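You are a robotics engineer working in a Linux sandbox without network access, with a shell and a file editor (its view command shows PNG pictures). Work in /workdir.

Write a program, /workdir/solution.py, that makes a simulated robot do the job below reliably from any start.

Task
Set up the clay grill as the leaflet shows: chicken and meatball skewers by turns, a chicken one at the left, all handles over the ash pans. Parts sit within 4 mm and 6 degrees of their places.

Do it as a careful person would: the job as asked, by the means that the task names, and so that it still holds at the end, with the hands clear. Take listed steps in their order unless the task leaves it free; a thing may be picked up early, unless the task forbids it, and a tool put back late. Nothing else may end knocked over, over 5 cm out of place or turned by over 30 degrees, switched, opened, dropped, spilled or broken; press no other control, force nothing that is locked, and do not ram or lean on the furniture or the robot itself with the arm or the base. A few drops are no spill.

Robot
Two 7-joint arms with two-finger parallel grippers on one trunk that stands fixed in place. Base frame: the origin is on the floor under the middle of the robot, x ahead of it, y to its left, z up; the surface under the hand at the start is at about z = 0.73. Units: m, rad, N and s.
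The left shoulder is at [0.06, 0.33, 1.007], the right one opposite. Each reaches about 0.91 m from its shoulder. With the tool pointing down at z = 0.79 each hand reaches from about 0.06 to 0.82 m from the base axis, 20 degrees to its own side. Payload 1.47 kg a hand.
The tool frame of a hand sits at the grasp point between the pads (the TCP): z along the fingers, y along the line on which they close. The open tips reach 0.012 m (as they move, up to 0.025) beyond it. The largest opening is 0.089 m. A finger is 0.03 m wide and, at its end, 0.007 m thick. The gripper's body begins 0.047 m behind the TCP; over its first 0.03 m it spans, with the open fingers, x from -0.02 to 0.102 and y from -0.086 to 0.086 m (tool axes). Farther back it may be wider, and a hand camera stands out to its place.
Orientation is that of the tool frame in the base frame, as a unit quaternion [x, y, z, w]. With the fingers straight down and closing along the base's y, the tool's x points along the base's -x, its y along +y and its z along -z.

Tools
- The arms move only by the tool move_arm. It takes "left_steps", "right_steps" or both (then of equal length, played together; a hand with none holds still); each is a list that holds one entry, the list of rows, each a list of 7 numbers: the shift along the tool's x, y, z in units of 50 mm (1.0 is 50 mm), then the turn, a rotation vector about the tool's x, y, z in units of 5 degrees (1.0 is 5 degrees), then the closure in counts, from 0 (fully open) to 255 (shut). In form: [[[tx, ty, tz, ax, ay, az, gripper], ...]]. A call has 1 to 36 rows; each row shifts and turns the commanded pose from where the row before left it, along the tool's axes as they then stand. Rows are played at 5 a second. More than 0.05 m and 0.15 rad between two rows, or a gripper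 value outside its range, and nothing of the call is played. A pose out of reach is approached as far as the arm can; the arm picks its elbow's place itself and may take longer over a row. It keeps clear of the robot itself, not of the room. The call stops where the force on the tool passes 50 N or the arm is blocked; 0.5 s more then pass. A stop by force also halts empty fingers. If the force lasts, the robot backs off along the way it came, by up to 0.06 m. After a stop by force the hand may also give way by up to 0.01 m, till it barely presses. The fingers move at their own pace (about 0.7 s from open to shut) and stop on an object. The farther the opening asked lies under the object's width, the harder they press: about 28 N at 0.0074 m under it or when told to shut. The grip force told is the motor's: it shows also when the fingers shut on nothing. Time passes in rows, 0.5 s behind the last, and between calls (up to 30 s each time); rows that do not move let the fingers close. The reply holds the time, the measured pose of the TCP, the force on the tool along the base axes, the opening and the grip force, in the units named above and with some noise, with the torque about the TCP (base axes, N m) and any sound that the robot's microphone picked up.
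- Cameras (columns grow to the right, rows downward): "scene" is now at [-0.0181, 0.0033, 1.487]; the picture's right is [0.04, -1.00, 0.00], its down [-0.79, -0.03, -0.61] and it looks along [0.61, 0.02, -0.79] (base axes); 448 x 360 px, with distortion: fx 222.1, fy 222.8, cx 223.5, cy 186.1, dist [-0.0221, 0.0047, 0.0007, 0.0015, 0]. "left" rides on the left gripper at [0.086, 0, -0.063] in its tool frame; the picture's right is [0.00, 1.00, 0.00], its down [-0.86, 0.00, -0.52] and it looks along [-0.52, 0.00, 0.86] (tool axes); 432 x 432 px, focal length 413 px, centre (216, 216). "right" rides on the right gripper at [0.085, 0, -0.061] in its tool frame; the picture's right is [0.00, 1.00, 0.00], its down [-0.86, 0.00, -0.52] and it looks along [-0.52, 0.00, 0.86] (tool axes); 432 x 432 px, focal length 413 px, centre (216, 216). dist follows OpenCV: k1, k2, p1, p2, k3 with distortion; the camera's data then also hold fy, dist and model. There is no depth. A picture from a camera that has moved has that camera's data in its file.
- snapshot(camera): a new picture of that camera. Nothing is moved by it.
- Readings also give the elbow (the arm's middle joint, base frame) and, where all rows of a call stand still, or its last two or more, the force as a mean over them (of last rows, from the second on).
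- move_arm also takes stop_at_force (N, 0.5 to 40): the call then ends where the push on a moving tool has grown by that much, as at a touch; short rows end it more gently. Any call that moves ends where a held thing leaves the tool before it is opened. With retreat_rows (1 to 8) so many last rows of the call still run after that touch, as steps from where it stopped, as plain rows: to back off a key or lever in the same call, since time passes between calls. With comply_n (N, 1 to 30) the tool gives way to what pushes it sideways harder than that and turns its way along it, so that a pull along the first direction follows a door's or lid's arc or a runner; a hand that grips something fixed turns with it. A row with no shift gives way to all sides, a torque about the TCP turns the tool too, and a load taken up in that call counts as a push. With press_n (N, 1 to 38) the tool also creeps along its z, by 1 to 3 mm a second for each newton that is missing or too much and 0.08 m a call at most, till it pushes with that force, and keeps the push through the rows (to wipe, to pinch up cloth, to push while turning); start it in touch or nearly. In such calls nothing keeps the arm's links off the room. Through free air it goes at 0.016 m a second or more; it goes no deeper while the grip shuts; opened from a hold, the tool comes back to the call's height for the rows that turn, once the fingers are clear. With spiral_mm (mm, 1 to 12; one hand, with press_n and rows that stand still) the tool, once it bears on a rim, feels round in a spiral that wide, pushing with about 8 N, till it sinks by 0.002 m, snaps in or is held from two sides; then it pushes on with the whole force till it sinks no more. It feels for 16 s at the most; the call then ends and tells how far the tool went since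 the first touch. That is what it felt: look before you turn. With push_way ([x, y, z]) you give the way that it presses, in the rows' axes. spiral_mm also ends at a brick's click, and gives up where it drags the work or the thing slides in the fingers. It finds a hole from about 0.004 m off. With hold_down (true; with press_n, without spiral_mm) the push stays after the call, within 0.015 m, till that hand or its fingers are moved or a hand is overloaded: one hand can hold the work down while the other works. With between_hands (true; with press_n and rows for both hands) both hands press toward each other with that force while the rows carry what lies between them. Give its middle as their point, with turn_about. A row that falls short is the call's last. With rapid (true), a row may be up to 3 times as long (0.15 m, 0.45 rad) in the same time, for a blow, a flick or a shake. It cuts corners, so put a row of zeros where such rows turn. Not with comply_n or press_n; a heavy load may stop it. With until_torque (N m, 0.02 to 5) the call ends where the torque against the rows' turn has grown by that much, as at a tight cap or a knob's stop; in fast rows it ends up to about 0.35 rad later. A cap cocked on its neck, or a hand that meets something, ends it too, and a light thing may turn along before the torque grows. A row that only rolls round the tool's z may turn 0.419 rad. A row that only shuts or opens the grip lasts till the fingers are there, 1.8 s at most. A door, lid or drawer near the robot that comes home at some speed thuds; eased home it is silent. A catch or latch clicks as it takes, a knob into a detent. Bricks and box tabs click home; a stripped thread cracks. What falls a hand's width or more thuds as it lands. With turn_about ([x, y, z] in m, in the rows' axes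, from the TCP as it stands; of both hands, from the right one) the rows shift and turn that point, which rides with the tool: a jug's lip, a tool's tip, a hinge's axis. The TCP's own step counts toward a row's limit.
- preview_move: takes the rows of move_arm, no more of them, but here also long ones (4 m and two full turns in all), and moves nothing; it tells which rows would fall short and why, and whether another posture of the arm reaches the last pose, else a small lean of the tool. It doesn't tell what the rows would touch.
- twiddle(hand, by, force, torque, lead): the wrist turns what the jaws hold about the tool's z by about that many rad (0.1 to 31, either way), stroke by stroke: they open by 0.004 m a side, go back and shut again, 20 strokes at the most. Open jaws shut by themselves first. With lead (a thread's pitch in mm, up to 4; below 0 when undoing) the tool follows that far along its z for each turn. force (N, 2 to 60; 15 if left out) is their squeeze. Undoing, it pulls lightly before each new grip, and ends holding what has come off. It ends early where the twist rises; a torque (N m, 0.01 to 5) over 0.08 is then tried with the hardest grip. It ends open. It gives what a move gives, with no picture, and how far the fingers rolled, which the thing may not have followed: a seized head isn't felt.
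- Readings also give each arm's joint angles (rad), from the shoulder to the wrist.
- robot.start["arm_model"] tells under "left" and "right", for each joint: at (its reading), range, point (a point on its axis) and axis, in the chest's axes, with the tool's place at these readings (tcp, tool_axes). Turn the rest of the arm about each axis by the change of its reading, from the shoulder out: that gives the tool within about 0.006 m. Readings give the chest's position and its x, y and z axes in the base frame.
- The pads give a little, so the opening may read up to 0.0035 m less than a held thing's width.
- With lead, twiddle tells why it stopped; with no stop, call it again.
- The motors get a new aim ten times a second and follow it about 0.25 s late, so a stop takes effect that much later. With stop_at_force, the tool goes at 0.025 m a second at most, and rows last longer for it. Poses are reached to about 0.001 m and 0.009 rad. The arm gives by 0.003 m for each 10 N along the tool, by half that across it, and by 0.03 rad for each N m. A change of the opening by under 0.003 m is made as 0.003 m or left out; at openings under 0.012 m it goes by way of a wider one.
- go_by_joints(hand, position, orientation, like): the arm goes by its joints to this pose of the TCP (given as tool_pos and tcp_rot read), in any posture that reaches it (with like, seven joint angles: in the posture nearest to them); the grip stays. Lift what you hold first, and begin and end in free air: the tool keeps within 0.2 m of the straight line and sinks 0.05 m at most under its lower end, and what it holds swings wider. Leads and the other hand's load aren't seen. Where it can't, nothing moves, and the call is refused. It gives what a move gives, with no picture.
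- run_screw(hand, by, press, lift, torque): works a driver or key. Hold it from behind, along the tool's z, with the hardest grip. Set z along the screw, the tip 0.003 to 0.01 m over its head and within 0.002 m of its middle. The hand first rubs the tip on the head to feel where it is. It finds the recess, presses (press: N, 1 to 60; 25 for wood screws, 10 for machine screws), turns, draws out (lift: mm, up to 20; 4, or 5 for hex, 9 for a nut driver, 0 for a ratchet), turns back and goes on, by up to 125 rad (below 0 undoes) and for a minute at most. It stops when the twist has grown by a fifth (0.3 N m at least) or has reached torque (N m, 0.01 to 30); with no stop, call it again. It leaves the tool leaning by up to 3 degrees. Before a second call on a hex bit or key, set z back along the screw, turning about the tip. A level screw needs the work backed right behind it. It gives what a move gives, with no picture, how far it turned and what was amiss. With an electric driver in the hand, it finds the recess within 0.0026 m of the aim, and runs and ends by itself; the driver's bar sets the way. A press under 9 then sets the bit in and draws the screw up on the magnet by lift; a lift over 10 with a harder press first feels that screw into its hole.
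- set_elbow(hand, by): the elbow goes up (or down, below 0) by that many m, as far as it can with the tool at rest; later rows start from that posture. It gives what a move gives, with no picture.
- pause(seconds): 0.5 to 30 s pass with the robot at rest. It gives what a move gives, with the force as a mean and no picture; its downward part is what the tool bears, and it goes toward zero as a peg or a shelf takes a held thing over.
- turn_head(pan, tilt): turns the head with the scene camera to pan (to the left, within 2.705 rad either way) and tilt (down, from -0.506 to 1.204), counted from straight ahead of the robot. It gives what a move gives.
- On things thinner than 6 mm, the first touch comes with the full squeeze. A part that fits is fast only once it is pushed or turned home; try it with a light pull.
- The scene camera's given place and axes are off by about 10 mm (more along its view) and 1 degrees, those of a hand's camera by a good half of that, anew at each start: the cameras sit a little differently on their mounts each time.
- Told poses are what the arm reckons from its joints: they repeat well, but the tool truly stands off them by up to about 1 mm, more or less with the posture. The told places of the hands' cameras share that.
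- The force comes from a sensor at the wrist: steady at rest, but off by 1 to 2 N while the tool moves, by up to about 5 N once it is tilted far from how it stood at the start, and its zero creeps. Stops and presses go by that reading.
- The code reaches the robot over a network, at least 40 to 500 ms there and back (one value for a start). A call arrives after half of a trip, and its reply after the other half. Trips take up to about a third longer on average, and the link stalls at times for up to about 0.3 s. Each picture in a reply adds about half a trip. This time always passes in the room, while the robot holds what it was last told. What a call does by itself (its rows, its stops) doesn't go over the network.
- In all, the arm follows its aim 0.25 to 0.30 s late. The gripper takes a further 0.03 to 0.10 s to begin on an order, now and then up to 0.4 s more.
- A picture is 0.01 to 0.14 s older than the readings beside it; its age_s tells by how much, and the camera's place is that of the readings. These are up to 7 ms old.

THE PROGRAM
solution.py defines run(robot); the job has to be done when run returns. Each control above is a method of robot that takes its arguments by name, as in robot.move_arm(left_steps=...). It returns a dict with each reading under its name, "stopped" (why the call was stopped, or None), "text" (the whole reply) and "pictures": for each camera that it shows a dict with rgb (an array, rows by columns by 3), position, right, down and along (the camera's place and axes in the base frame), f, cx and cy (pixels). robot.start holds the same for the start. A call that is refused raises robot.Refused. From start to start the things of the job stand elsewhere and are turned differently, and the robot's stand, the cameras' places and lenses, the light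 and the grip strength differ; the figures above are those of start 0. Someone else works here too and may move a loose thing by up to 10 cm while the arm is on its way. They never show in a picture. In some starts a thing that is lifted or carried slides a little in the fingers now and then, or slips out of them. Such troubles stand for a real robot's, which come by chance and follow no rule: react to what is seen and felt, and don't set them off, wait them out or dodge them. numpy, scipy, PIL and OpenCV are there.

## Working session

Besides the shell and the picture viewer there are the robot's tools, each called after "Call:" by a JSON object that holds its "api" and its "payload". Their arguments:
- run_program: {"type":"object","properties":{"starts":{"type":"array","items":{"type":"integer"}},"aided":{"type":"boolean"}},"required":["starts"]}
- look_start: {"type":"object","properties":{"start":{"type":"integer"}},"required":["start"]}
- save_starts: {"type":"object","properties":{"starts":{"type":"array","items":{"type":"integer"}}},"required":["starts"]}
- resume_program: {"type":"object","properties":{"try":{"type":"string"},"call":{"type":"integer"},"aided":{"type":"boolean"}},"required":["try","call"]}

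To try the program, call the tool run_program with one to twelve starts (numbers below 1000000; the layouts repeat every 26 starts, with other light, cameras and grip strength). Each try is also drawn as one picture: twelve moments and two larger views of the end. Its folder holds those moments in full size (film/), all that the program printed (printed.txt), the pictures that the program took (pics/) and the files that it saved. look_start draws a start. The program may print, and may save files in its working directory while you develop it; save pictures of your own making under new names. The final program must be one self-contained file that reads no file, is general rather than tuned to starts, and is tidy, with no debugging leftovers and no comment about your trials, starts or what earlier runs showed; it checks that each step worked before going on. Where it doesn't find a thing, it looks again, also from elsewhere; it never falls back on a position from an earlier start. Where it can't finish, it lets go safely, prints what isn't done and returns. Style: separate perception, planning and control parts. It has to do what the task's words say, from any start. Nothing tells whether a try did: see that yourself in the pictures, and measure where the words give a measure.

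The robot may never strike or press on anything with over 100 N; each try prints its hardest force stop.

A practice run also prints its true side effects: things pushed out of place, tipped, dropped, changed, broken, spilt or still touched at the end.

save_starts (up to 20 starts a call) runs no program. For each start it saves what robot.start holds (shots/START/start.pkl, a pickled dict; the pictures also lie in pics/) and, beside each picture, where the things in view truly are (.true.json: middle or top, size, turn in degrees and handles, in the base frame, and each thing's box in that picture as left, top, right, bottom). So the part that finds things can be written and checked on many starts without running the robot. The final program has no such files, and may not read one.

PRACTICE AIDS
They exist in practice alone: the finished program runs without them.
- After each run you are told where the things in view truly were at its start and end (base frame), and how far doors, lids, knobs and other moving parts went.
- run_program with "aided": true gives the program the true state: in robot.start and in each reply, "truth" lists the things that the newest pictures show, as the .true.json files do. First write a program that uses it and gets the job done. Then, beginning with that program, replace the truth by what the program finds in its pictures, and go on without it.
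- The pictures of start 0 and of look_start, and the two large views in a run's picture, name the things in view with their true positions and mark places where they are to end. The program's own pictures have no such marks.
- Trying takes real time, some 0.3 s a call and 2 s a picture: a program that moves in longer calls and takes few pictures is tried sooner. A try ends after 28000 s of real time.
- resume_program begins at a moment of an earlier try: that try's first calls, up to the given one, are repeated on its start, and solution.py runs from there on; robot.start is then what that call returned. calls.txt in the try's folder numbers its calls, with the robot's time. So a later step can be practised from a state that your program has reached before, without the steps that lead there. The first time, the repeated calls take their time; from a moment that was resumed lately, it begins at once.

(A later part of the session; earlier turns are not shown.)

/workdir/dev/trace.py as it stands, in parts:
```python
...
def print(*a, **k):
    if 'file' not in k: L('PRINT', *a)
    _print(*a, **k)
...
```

Call:
{"api": "run_program", "payload": {"starts": [0,1,2,3], "aided": true}}

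```text
start 0: the program ran to its end; ended at 373 s after 198 calls; force stops 0; side effects: none; picture: runs/011_start0/film.png
truly, at the start (base frame, m): clay grill middle [0.624, 0.066, 0.787], turned -92.0 degrees; ash pan middle [0.572, 0.506, 0.742], turned -111.0 degrees; fire grate middle [0.763, 0.502, 0.74], turned -96.0 degrees; charcoal stick middle [0.754, 0.285, 0.744], turned -94.0 degrees; charcoal stick middle [0.782, 0.4, 0.744], turned -93.0 degrees; skewer rail middle [0.419, 0.172, 0.741], turned -107.0 degrees; ash pan middle [0.568, -0.422, 0.742], turned -95.0 degrees; fire grate middle [0.786, -0.372, 0.74], turned -77.0 degrees; charcoal stick middle [0.754, -0.199, 0.744], turned -63.0 degrees; charcoal stick middle [0.888, -0.212, 0.744], turned -105.0 degrees; skewer rail middle [0.478, -0.121, 0.741], turned -91.0 degrees; chicken skewer middle [0.614, 0.376, 0.748], turned -90.0 degrees; meatball skewer middle [0.605, -0.152, 0.748], turned -85.0 degrees; chicken skewer middle [0.614, 0.322, 0.748], turned -90.0 degrees; meatball skewer middle [0.61, -0.205, 0.748], turned -85.0 degrees; chicken skewer middle [0.614, 0.268, 0.748], turned -90.0 degrees
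truly, at the end (base frame, m): clay grill middle [0.624, 0.066, 0.787], turned -92.0 degrees; ash pan middle [0.601, 0.135, 0.777], turned -92.0 degrees; fire grate middle [0.628, 0.132, 0.8], turned -92.0 degrees; charcoal stick middle [0.715, 0.475, 0.744], turned -92.0 degrees; charcoal stick middle [0.629, 0.173, 0.811], turned 88.0 degrees; charcoal stick middle [0.627, 0.133, 0.811], turned 88.0 degrees; skewer rail middle [0.419, 0.172, 0.741], turned -107.0 degrees; ash pan middle [0.596, -0.001, 0.777], turned -92.0 degrees; fire grate middle [0.622, -0.001, 0.8], turned -93.0 degrees; charcoal stick middle [0.754, -0.199, 0.744], turned -63.0 degrees; charcoal stick middle [0.888, -0.212, 0.744], turned -105.0 degrees; skewer rail middle [0.478, -0.121, 0.741], turned -91.0 degrees; chicken skewer middle [0.614, 0.376, 0.748], turned -90.0 degrees; meatball skewer middle [0.605, -0.152, 0.748], turned -85.0 degrees; chicken skewer middle [0.614, 0.322, 0.748], turned -90.0 degrees; meatball skewer middle [0.61, -0.205, 0.748], turned -85.0 degrees
ash pan: it is not where it was
charcoal stick: it does not go in
Stopped: stuck. Not done: charcoal stick 3, charcoal stick 4, charcoal stick 5, charcoal stick 6, rear rail, front rail, chicken skewer in notch 1, chicken skewer in notch 3, chicken skewer in notch 5, meatball skewer in notch 2, meatball skewer in notch 4, meatball skewer in notch 6.
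sim 373s calls 198 views 40 wall 613s

start 1: the program ran to its end; ended at 724 s after 420 calls; force stops 0; side effects: none; picture: runs/011_start1/film.png
truly, at the start (base frame, m): clay grill middle [0.609, 0.04, 0.787], turned -94.0 degrees; ash pan middle [0.487, 0.495, 0.742], turned -99.0 degrees; fire grate middle [0.768, 0.505, 0.74], turned -67.0 degrees; charcoal stick middle [0.77, 0.313, 0.744], turned -99.0 degrees; charcoal stick middle [0.775, 0.371, 0.744], turned -84.0 degrees; skewer rail middle [0.382, 0.138, 0.741], turned -102.0 degrees; ash pan middle [0.503, -0.394, 0.742], turned -80.0 degrees; fire grate middle [0.808, -0.374, 0.74], turned -68.0 degrees; charcoal stick middle [0.765, -0.084, 0.744], turned -104.0 degrees; charcoal stick middle [0.842, -0.187, 0.744], turned -113.0 degrees; charcoal stick middle [0.767, -0.238, 0.744], turned -95.0 degrees; skewer rail middle [0.47, -0.009, 0.741], turned -99.0 degrees; chicken skewer middle [0.615, 0.379, 0.748], turned -87.0 degrees; meatball skewer middle [0.62, -0.168, 0.748], turned -86.0 degrees; chicken skewer middle [0.617, 0.326, 0.748], turned -87.0 degrees; meatball skewer middle [0.624, -0.222, 0.748], turned -86.0 degrees
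truly, at the end (base frame, m): clay grill middle [0.609, 0.04, 0.787], turned -94.0 degrees; ash pan middle [0.587, 0.108, 0.777], turned -94.0 degrees; fire grate middle [0.614, 0.106, 0.8], turned -94.0 degrees; charcoal stick middle [0.611, 0.066, 0.811], turned 87.0 degrees; charcoal stick middle [0.616, 0.147, 0.811], turned 86.0 degrees; charcoal stick middle [0.613, 0.106, 0.811], turned 87.0 degrees; skewer rail middle [0.655, 0.038, 0.846], turned -94.0 degrees; ash pan middle [0.579, -0.025, 0.777], turned -94.0 degrees; fire grate middle [0.606, -0.027, 0.8], turned -94.0 degrees; charcoal stick middle [0.608, 0.013, 0.811], turned -94.0 degrees; charcoal stick middle [0.602, -0.067, 0.811], turned 86.0 degrees; charcoal stick middle [0.604, -0.027, 0.811], turned -94.0 degrees; skewer rail middle [0.563, 0.043, 0.846], turned -94.0 degrees; chicken skewer middle [0.601, 0.151, 0.85], turned -94.0 degrees; meatball skewer middle [0.586, -0.069, 0.85], turned -94.0 degrees; chicken skewer middle [0.595, 0.063, 0.85], turned -94.0 degrees
skewer rail: it is not where it was
sim 724s calls 420 views 77 wall 1206s

start 2: the program ran to its end; ended at 737 s after 408 calls; force stops 0; side effects: none; picture: runs/011_start2/film.png
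truly, at the start (base frame, m): clay grill middle [0.638, 0.052, 0.787], turned -86.0 degrees; ash pan middle [0.477, 0.508, 0.742], turned -67.0 degrees; fire grate middle [0.828, 0.503, 0.74], turned -94.0 degrees; charcoal stick middle [0.757, 0.25, 0.744], turned -86.0 degrees; charcoal stick middle [0.76, 0.303, 0.744], turned -90.0 degrees; charcoal stick middle [0.797, 0.372, 0.744], turned -78.0 degrees; skewer rail middle [0.41, 0.109, 0.741], turned -82.0 degrees; ash pan middle [0.561, -0.425, 0.742], turned -103.0 degrees; fire grate middle [0.747, -0.401, 0.74], turned -98.0 degrees; charcoal stick middle [0.765, -0.147, 0.744], turned -94.0 degrees; charcoal stick middle [0.756, -0.207, 0.744], turned -85.0 degrees; charcoal stick middle [0.848, -0.231, 0.744], turned -98.0 degrees; skewer rail middle [0.482, -0.16, 0.741], turned -85.0 degrees; chicken skewer middle [0.602, 0.369, 0.748], turned -93.0 degrees; meatball skewer middle [0.609, -0.168, 0.748], turned -83.0 degrees; chicken skewer middle [0.6, 0.315, 0.748], turned -93.0 degrees
truly, at the end (base frame, m): clay grill middle [0.638, 0.052, 0.787], turned -86.0 degrees; ash pan middle [0.608, 0.116, 0.777], turned -86.0 degrees; fire grate middle [0.634, 0.118, 0.8], turned -86.0 degrees; charcoal stick middle [0.636, 0.078, 0.811], turned -86.0 degrees; charcoal stick middle [0.63, 0.158, 0.811], turned -86.0 degrees; charcoal stick middle [0.633, 0.118, 0.811], turned 94.0 degrees; skewer rail middle [0.593, 0.048, 0.846], turned -86.0 degrees; ash pan middle [0.617, -0.017, 0.777], turned -86.0 degrees; fire grate middle [0.645, -0.015, 0.8], turned -86.0 degrees; charcoal stick middle [0.64, 0.025, 0.811], turned -86.0 degrees; charcoal stick middle [0.646, -0.054, 0.811], turned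 -86.0 degrees; charcoal stick middle [0.643, -0.015, 0.811], turned 94.0 degrees; skewer rail middle [0.684, 0.055, 0.846], turned -86.0 degrees; chicken skewer middle [0.615, 0.161, 0.85], turned -86.0 degrees; meatball skewer middle [0.631, -0.059, 0.85], turned -86.0 degrees; chicken skewer middle [0.622, 0.072, 0.85], turned -86.0 degrees
ash pan: it is not where it was
sim 737s calls 408 views 76 wall 1202s

start 3: the program ran to its end; ended at 483 s after 249 calls; force stops 0; side effects: none; picture: runs/011_start3/film.png
truly, at the start (base frame, m): clay grill middle [0.622, 0.061, 0.787], turned -88.0 degrees; ash pan middle [0.622, 0.51, 0.742], turned -125.0 degrees; fire grate middle [0.883, 0.414, 0.74], turned -72.0 degrees; charcoal stick middle [0.761, 0.23, 0.744], turned -97.0 degrees; charcoal stick middle [0.738, 0.289, 0.744], turned -94.0 degrees; charcoal stick middle [0.756, 0.382, 0.744], turned -106.0 degrees; skewer rail middle [0.417, 0.188, 0.741], turned -94.0 degrees; ash pan middle [0.595, -0.424, 0.742], turned -83.0 degrees; fire grate middle [0.892, -0.255, 0.74], turned -70.0 degrees; charcoal stick middle [0.756, -0.073, 0.744], turned -117.0 degrees; charcoal stick middle [0.76, -0.176, 0.744], turned -100.0 degrees; charcoal stick middle [0.756, -0.318, 0.744], turned -63.0 degrees; skewer rail middle [0.432, -0.123, 0.741], turned -70.0 degrees; chicken skewer middle [0.608, 0.376, 0.748], turned -94.0 degrees; meatball skewer middle [0.607, -0.163, 0.748], turned -93.0 degrees; chicken skewer middle [0.605, 0.322, 0.748], turned -94.0 degrees
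truly, at the end (base frame, m): clay grill middle [0.622, 0.061, 0.787], turned -88.0 degrees; ash pan middle [0.594, 0.128, 0.777], turned -88.0 degrees; fire grate middle [0.62, 0.128, 0.8], turned -88.0 degrees; charcoal stick middle [0.621, 0.088, 0.811], turned 92.0 degrees; charcoal stick middle [0.619, 0.168, 0.811], turned 92.0 degrees; charcoal stick middle [0.62, 0.129, 0.811], turned 92.0 degrees; skewer rail middle [0.417, 0.188, 0.741], turned -94.0 degrees; ash pan middle [0.598, -0.007, 0.777], turned -88.0 degrees; fire grate middle [0.625, -0.006, 0.8], turned -89.0 degrees; charcoal stick middle [0.718, -0.385, 0.744], turned -92.0 degrees; charcoal stick middle [0.626, -0.045, 0.811], turned 92.0 degrees; charcoal stick middle [0.624, -0.006, 0.811], turned 92.0 degrees; skewer rail middle [0.432, -0.123, 0.741], turned -70.0 degrees; chicken skewer middle [0.608, 0.376, 0.748], turned -94.0 degrees; meatball skewer middle [0.607, -0.163, 0.748], turned -93.0 degrees; chicken skewer middle [0.605, 0.322, 0.748], turned -94.0 degrees
charcoal stick: it does not go in
Stopped: stuck. Not done: charcoal stick 6, rear rail, front rail, chicken skewer in notch 1, chicken skewer in notch 3, chicken skewer in notch 5, meatball skewer in notch 2, meatball skewer in notch 4, meatball skewer in notch 6.
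sim 483s calls 249 views 47 wall 796s
```

```bash
cd /workdir/dev && cat > ls.py <<'EOF'
import sys,re
# compact per-part summary of a traced run
for run in sys.argv[1:]:
    print('==',run); line=''
    for l in open(f'/workdir/runs/{run}/log.txt'):
        n=l[1:4].strip(); t=l[12:].strip().replace('-0.0','0').replace('0.0','0')
        if t.startswith('INSTALL'): print(line); line=f'#{n} '+re.sub(r' wall.*','',t[8:]).replace('charcoal stick','coal').replace(' skewer in notch','')
        elif not line: continue
        elif t.startswith('plan'): m=re.search(r"'(\w)\w+', '(\w+)', 'cost (\S+) w (\S+)",t); line+=f' | {m[1]} {m[2][0]} c{m[3]} w{m[4]}' if m else ' | noplan'
        elif t.startswith('fit'):
            m=re.search(r'fit (\S+).* v(\d+) match=(\S+) step=\[(.*?)\]',t); s=[float(x) for x in m[4].split()]
            line+=f' {"G" if m[1]=="grill" else "v"+m[2]}:{m[3].split("/")[0][1:] if m[3][0]!="1" else 1}'+(f'({m[4]})' if max(map(abs,s))>1.5 else '')
        elif t.startswith('felt'):
            m=re.search(r'felt (\w*) \[(.*?)\]',t)
            if m[1] or max(abs(float(x)) for x in m[2].split())>1.3: line+=f' {"T" if m[1] else "f"}[{m[2]}]'
        elif t.startswith('PRINT'): line+=' !!'+t[6:60]
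        elif 'STOP' in t and 'touch' not in t: line+=' STOP'+t.split('STOP')[1][:60]
        elif t.startswith('Traceback'): line+=' TRACEBACK'
    print(line)
EOF
python3 ls.py 011_start{0,1,2,3} | cut -c1-330
```

```text
== 011_start0

#53 left ash pan | l d c1.0 w16 v17:.81 v18:.76 G:0 G:.87 v19:.78
#70 right ash pan | r d c0.9 w16 v20:3(-0.1 -1.6 0 0 0 0) !!ash pan: it is not where it was v21:.90 v21:.81(-11.0 2.4 0 0 0 -1.4) v21:.74(20.8 4.3 0 0 0 -4.0) v21:.55(1.4 -15.1 0 0 0 11.6) | r d c0.9 w16 v22:.83 v23:.75 G:0 G:.85 v24:.77
#95 right fire grate | r d c0.1 w45 v25:.80 v26:.81 G:.88 G:.81 v27:.90(0.3 0.4 2.1 0.1 -0.1 -0.1)
#112 left fire grate | l d c0.1 w45 v28:.83 v29:.73 G:.97 f[0.9 -0.7 1.4] G:.83 v30:.91
#131 coal 1 | l d c4.6 w51.5 v31:.82 v32:.75 G:.98 T[0.2 0.2 2.4] G:.89 v33:.95
#151 coal 2 | l d c3.5 w51.5 v34:.98 v35:.90 G:.90 T[0.3 -0.5 2.1] G:.89 v36:.92
#171 coal 3 | l s c12.9 w33 v37:.89 v38:.24(0 0.1 1.7 0 -1.4 0) v38:.30(-1.5 0 3.9 0 -1.1 0.1) T[0 0.1 4.4] v39:.24(0 0 1.7 0 -1.1 -0.1) v39:.30(-1.0 0.1 2.8 0 -2.3 0) T[0.6 0.4 4.5] v40:.24(0.1 0.3 1.7 0 -1.4 0.1) v40:.26(-1.5 0 3.7 0 -1.8 0.1) T[0.2 0.7 4.4] !!charcoal stick: it does not go in !!Stopped: stuck. Not done: charc
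== 011_start1

#54 left ash pan | l d c1.0 w16 v17:.88 v18:.78 G:0 G:.91 v19:.91
#71 right ash pan | r d c1.0 w16 v20:.83 v21:.71 G:0 f[-1.8 -0.4 0.1] G:.85 v22:.78
#90 right fire grate | r d c0.6 w45 v23:.78 v24:.78 G:.93 G:.83 v25:.85
#107 left fire grate | l d c0 w45 v26:.83 v27:.78 G:.92 G:.88 v28:.95
#125 coal 1 | l d c4.5 w51.5 v29:.97 v30:.92 G:.93 T[-0.5 -0.5 1.7] G:.94 v31:.97
#145 coal 2 | l d c3.8 w51.5 v32:1 v33:1 G:.92 f[0 0 2.0] G:.93 v34:.94
#164 coal 3 | l s c11.8 w33 v35:.91 v36:.88 | l d c3.3 w51.5 v37:.90 v38:.98 G:.93 f[0.7 -0.4 1.8] G:.93 v39:.97
#198 coal 4 | r d c3.6 w51.5 v40:.89 v41:.72 G:.94 f[-0.1 0.5 1.9] G:.87 v42:.89
#216 coal 5 | r s c11.6 w33 v43:.95 v44:.98 | r d c3.5 w51.5 v45:1 v46:.95 G:.72 f[0.3 0.2 1.6] G:.86 v47:.79(0 -2.0 0.4 -3.8 0.7 0.1)
#250 coal 6 | r d c4.3 w51.5 v48:.89 v49:.87 G:.88 T[0.2 -0.3 4.1] v50:.82 G:.90 T[0.6 -0.4 2.3] G:.87 v51:.97
#273 rear rail | r d c2.2 w12 v52:.94 v53:.96 G:.94 G:.76 v54:.97
#290 front rail | r d c3.1 w12 v55:0 !!skewer rail: it is not where it was v56:.78 v56:.71(-0.5 15.0 0 0 0 -0.1) v56:.78(0.2 23.3 0 0 0 0) v56:.64(0.8 4.1 0 0 0 0) | r d c1.6 w12 v57:.91 v58:.92 G:.97 G:.80 v59:.97
#313 chicken 1 | l d c1.2 w10 v60:.98 v61:.88 G:.93 G:.87 v62:.78
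#331 chicken 3 | l d c1.1 w10 v63:1 v64:.91 G:.98 G:.91 v65:.94
#348 chicken 5 | l d c1.3 w10 v66:.99 v67:.86 G:.97 G:.92 v68:.91
#365 meatball 2 | r d c1.4 w10 v69:.98 v70:.91 G:1 G:.84 v71:.98
#384 meatball 4 | r d c1.3 w10 v72:.97 v73:.83 G:.91 G:.84 v74:.91
#401 meatball 6 | r d c1.3 w10 v75:.98 v76:.90 G:.92 G:.81 v77:.81
== 011_start2

#53 left ash pan | l d c0.9 w16 v17:4(-2.0 -0.1 0 0 0 0.1) !!ash pan: it is not where it was v18:.96 v18:.77(2.2 3.5 0 0 0 -7.0) v18:.75(4.4 -20.3 0 0 0 15.3) v18:.71(4.4 -18.6 0 0 0 14.6) | l d c0.9 w16 v19:.86 v20:.75 G:0 G:.90 v21:.75
#76 right ash pan | r d c0.9 w16 v22:.88 v23:.77 G:0 G:.89 v24:.70
#94 right fire grate | r d c0.1 w45 v25:.76 v26:.73 G:.89 G:.85 v27:.87(1.6 0.7 -0.4 0.4 -0.5 0.2)
#111 left fire grate | l d c1.1 w45 v28:.77 v29:.85 G:.96 G:.87 v30:.96
#130 coal 1 | l s c10.7 w33 v31:.88 v32:.85 T[0.4 0.6 1.2] | l d c3.4 w51.5 v33:.83 v34:.99 G:.97 f[0.1 -0.4 2.2] G:.88 v35:.95
#164 coal 2 | l d c3.5 w51.5 v36:.89(0.1 2.0 0 0 0 -0.1) v37:1 G:.89 T[0 -0.2 2.4] G:.92 v38:.94
#181 coal 3 | l d c3.3 w51.5 v39:.89(0.2 2.1 0 0 0 -0.4) v40:.75 G:.92 T[0.2 -0.3 2.8] G:.92 v41:.94
#198 coal 4 | r s c11.3 w33 v42:.96 v43:.89 | r d c3.3 w51.5 v44:.98 v45:.95 G:.63 f[0 0.1 1.4] G:.90 v46:.93
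#233 coal 5 | r d c3.9 w51.5 v47:.98 v48:.91 G:.88 G:.91 v49:.81(0.5 2.7 0.4 3.7 -0.6 0.3)
#250 coal 6 | r d c3.7 w51.5 v50:.79 v51:.90 G:.88 T[-0.2 -0.3 2.0] G:.90 v52:.97
#267 rear rail | l d c1.8 w12 v53:.89 v54:.97 G:.90 f[0.8 -0.1 1.7] G:.84 v55:.97
#285 front rail | l d c1.9 w12 v56:.94 v57:.97 G:.97 f[0.9 0.2 1.4] G:.64 v58:.98(1.2 -0.1 -1.8 -0.1 -0.5 -0.1)
#302 chicken 1 | l d c1.2 w10 v59:.98 v60:.86 G:.98 G:.88 v61:.75
#319 chicken 3 | l d c1.3 w10 v62:.99 v63:.91 G:.96 G:.86 v64:.87
#336 chicken 5 | l d c1.3 w10 v65:.99 v66:.84 G:.82 G:.82 v67:.92(2.1 -0.1 -0.6 -1.0 0 -0.1)
#353 meatball 2 | r d c1.2 w10 v68:.99 v69:.89 G:.42 G:.83 v70:.94
#372 meatball 4 | r d c1.3 w10 v71:.99 v72:.90 G:.93 G:.80 v73:.95
#389 meatball 6 | r d c1.2 w10 v74:.97 v75:.85 G:.95 G:.79 v76:.67
== 011_start3

#53 left ash pan | l d c1.2 w16 v17:.96 v18:.69 G:0 G:.88 v19:.85
#70 right ash pan | r d c0.9 w16 v20:.74 v21:.72 G:0 f[-1.6 -0.1 -0.6] G:.83 v22:.81
#89 right fire grate | r d c3.2 w45 v23:.77 v24:.86 G:.92 f[0.3 0.3 1.6] G:.81 v25:.86(0.4 0 2.1 -0.1 -0.4 -0.2)
#106 left fire grate | l d c2.2 w45 v26:.79 v27:.82 G:.98 G:.84 v28:.92
#125 coal 1 | l d c3.4 w51.5 v29:1 v30:.74 G:.97 f[0.4 0.2 2.3] G:.91 v31:.97
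#143 coal 2 | l d c3.5 w51.5 v32:.99 v33:.92 G:.89 f[0.3 -0.8 2.2] G:.89 v34:.90
#162 coal 3 | l d c3.9 w51.5 v35:.91 v36:.90 G:.99 f[0.4 0.1 2.3] G:.88 v37:.98
#181 coal 4 | r d c3.4 w51.5 v38:.94 v39:.86 G:.83 T[0.6 -0.1 2.8] G:.85 v40:.96
#202 coal 5 | r d c4.3 w51.5 v41:.91 v42:.97 G:.60 T[0.9 -0.2 2.7] G:.83 v43:.76(-1.3 -1.8 0.8 -4.0 0.8 0.4)
#222 coal 6 | r s c19.6 w33 v44:.83 v45:.20 v45:.37(-5.4 -0.2 15.9 0 20.2 0) T[0.4 0 6.0] v46:.22(1.0 -0.4 1.6 0 -1.9 -0.1) v46:.22(-0.9 -0.2 22.1 0 18.2 0) T[1.0 -0.5 6.2] v47:.20(1.3 -0.3 3.4 0 -0.8 -0.1) v47:.37(0.6 0.2 15.4 0 18.8 0) T[-0.7 0 6.2] !!charcoal stick: it does not go in !!Stopped: stuck. Not done: charcoal stick
```

```bash
cd /workdir/dev && sed -n '/^\[171.*INSTALL/,/^\[182/p' ../runs/011_start0/log.txt | cut -c1-200;  sed -n '/^\[222.*INSTALL/,/^\[233/p' ../runs/011_start3/log.txt | cut -c1-200; python3 rp.py 011_start0 4 0.85 37 38 31 32; cp /tmp/m.png /tmp/a.png; python3 rp.py 011_start3 4 0.85 44 45 42 43; python3 -c "
import cv2,numpy as np
cv2.imwrite('/tmp/m.png',np.vstack([cv2.imread('/tmp/a.png'),cv2.imread('/tmp/m.png')]))"
```

```text
[171  330.7] INSTALL charcoal stick 3 wall 540
[171  330.7]   plan 1.0s [760.1 210.6 730.0 0.0 0.0 -18.5] ('left', 'stage', 'cost 12.9 w 33 open 49', array([758.7, 213.4, 766.0, -7.6, -3.8, -18.2]), array([717.7, 480.1, 766.1, -0.2, -6.0, -2.3]))
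[171  330.7]   PICK [758.7 213.4 766.0 -7.6 -3.8 -18.2]
[172  336.1]     mv l n=15  p=[758.4 213.9 811.0] F=[0.0, -0.2, -0.5] M=[0.02, -0.01, 0.0] w=48.9/0.0 
[174  337.3]   view 37 l [758.7 213.8 811.6 -7.5 -3.9 -17.9] aimerr [0.0 0.0 0.1] J -2.69 -1.06 2.52 1.04 0.73 1.16 -0.48
[174  337.3]   fit charcoal stick v37 match=0.89/185 step=[-0.1 0.1 -0.0 0.0 0.0 0.2] at=[760.0 210.7 730.0 0.0 0.0 -18.3]
[175  338.5]     mv l n=1  p=[759.0 213.8 797.9] F=[0.1, -0.3, -0.5] M=[0.02, 0.01, 0.0] w=48.9/0.1 
[176  340.8]     mv l n=8 stop5 p=[758.5 213.4 766.0] F=[-0.5, 0.0, -0.5] M=[-0.02, -0.08, 0.0] w=48.9/0.1 
[176  340.8]       felt  [-0.1 -0.2 0.0] [-0.0 0.0 0.1] F [-0.5 0.0 -0.5]
[177  342.0]     mv l n=1  p=[758.6 213.4 767.6] F=[0.5, -0.7, 1.9] M=[-0.08, 0.09, 0.0] w=31.6/28.1 
[178  343.9]     mv l n=6  p=[758.3 213.1 811.2] F=[-0.1, 0.1, -1.3] M=[-0.04, -0.03, -0.01] w=30.8/27.5 
[178  343.9]   PUT [720.0 480.0 730.0 0.0 0.0 -2.3]
[179  347.7]     mv l n=15  p=[719.4 480.6 795.4] F=[0.3, 0.0, -0.8] M=[-0.01, 0.04, -0.01] w=30.8/27.3 
[181  348.9]   view 38 l [719.6 480.2 795.9 -0.1 -6.0 -2.6] aimerr [0.2 -0.0 0.0] J -2.85 -1.01 2.33 1.31 0.82 1.04 -0.68
[181  348.9]   fit charcoal stick v38 match=0.24/136 step=[0.0 0.1 1.7 0.0 -1.4 -0.0] at=[721.6 480.2 758.1 0.3 1.3 -2.5]
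[181  348.9]   fit charcoal stick v38 match=0.30/137 step=[-1.5 -0.0 3.9 -0.0 -1.1 0.1] at=[720.4 480.3 755.7 0.2 1.0 -2.6]
[182  350.5]     mv l n=3  p=[717.7 479.8 781.0] F=[0.2, -0.2, -1.0] M=[0.01, 0.01, 0.0] w=30.8/28.7 
[222  440.1] INSTALL charcoal stick 6 wall 724
[222  440.1]   plan 1.7s [756.0 -71.8 730.0 0.0 0.0 -27.0] ('right', 'stage', 'cost 19.6 w 33 open 59', array([748.6, -73.9, 765.3, 16.9, 1.1, -40.7]), array([715.6, -390.2, 765.8, -0.4, 12.0, 2.0]))
[222  440.1]   PICK [748.6 -73.9 765.3 16.9 1.1 -40.7]
[223  447.5]     mv r n=22  p=[747.6 -75.6 810.2] F=[0.0, 0.1, -0.2] M=[-0.01, 0.0, 0.0] w=58.9/0.0 
[225  448.6]   view 44 r [747.9 -75.3 809.9 16.7 1.0 -41.0] aimerr [-0.0 -0.1 -0.1] J 0.20 1.18 0.20 0.71 0.11 1.20 0.95
[225  448.6]   fit charcoal stick v44 match=0.83/162 step=[-0.4 0.3 0.0 0.0 0.0 0.2] at=[755.8 -71.3 730.0 0.0 0.0 -26.8]
[226  449.8]     mv r n=1  p=[749.3 -73.4 797.7] F=[0.0, 0.2, -0.3] M=[-0.02, -0.01, 0.0] w=58.9/0.1 
[227  452.0]     mv r n=8 stop5 p=[748.6 -73.9 765.3] F=[0.2, 0.3, -0.2] M=[-0.04, 0.02, 0.01] w=58.9/0.0 
[227  452.0]       felt  [0.2 -0.4 -0.0] [0.2 0.0 0.1] F [0.2 0.3 -0.2]
[228  453.9]     mv r n=1  p=[749.2 -73.7 767.9] F=[-0.1, 1.1, 3.3] M=[0.05, -0.06, 0.01] w=30.8/27.4 
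[229  455.8]     mv r n=6  p=[748.6 -73.9 810.3] F=[0.2, 0.0, -0.8] M=[0.01, 0.03, 0.01] w=30.0/25.6 
[229  455.8]   PUT [720.0 -390.0 730.0 0.0 0.0 2.0]
[230  458.9]     mv r n=12  p=[715.9 -391.0 796.4] F=[0.1, 0.1, -0.4] M=[-0.03, 0.03, 0.0] w=30.0/25.5 
[232  460.0]   view 45 r [715.7 -390.5 796.2 -0.5 12.4 1.7] aimerr [-0.0 0.0 0.0] J -0.13 1.13 0.12 0.76 -0.14 1.48 -0.07
[232  460.0]   fit charcoal stick v45 match=0.20/128 step=[0.3 -0.3 1.4 0.0 -1.2 -0.1] at=[719.1 -390.2 758.8 -0.2 1.5 1.7]
[232  460.0]   fit charcoal stick v45 match=0.37/71 step=[-5.4 -0.2 15.9 -0.0 20.2 -0.0] at=[717.7 -390.4 749.8 0.1 -19.9 1.7]
[233  461.6]     mv r n=3  p=[716.7 -390.2 780.1] F=[-0.1, 0.1, -0.5] M=[-0.02, 0.0, 0.01] w=30.0/25.2 
```

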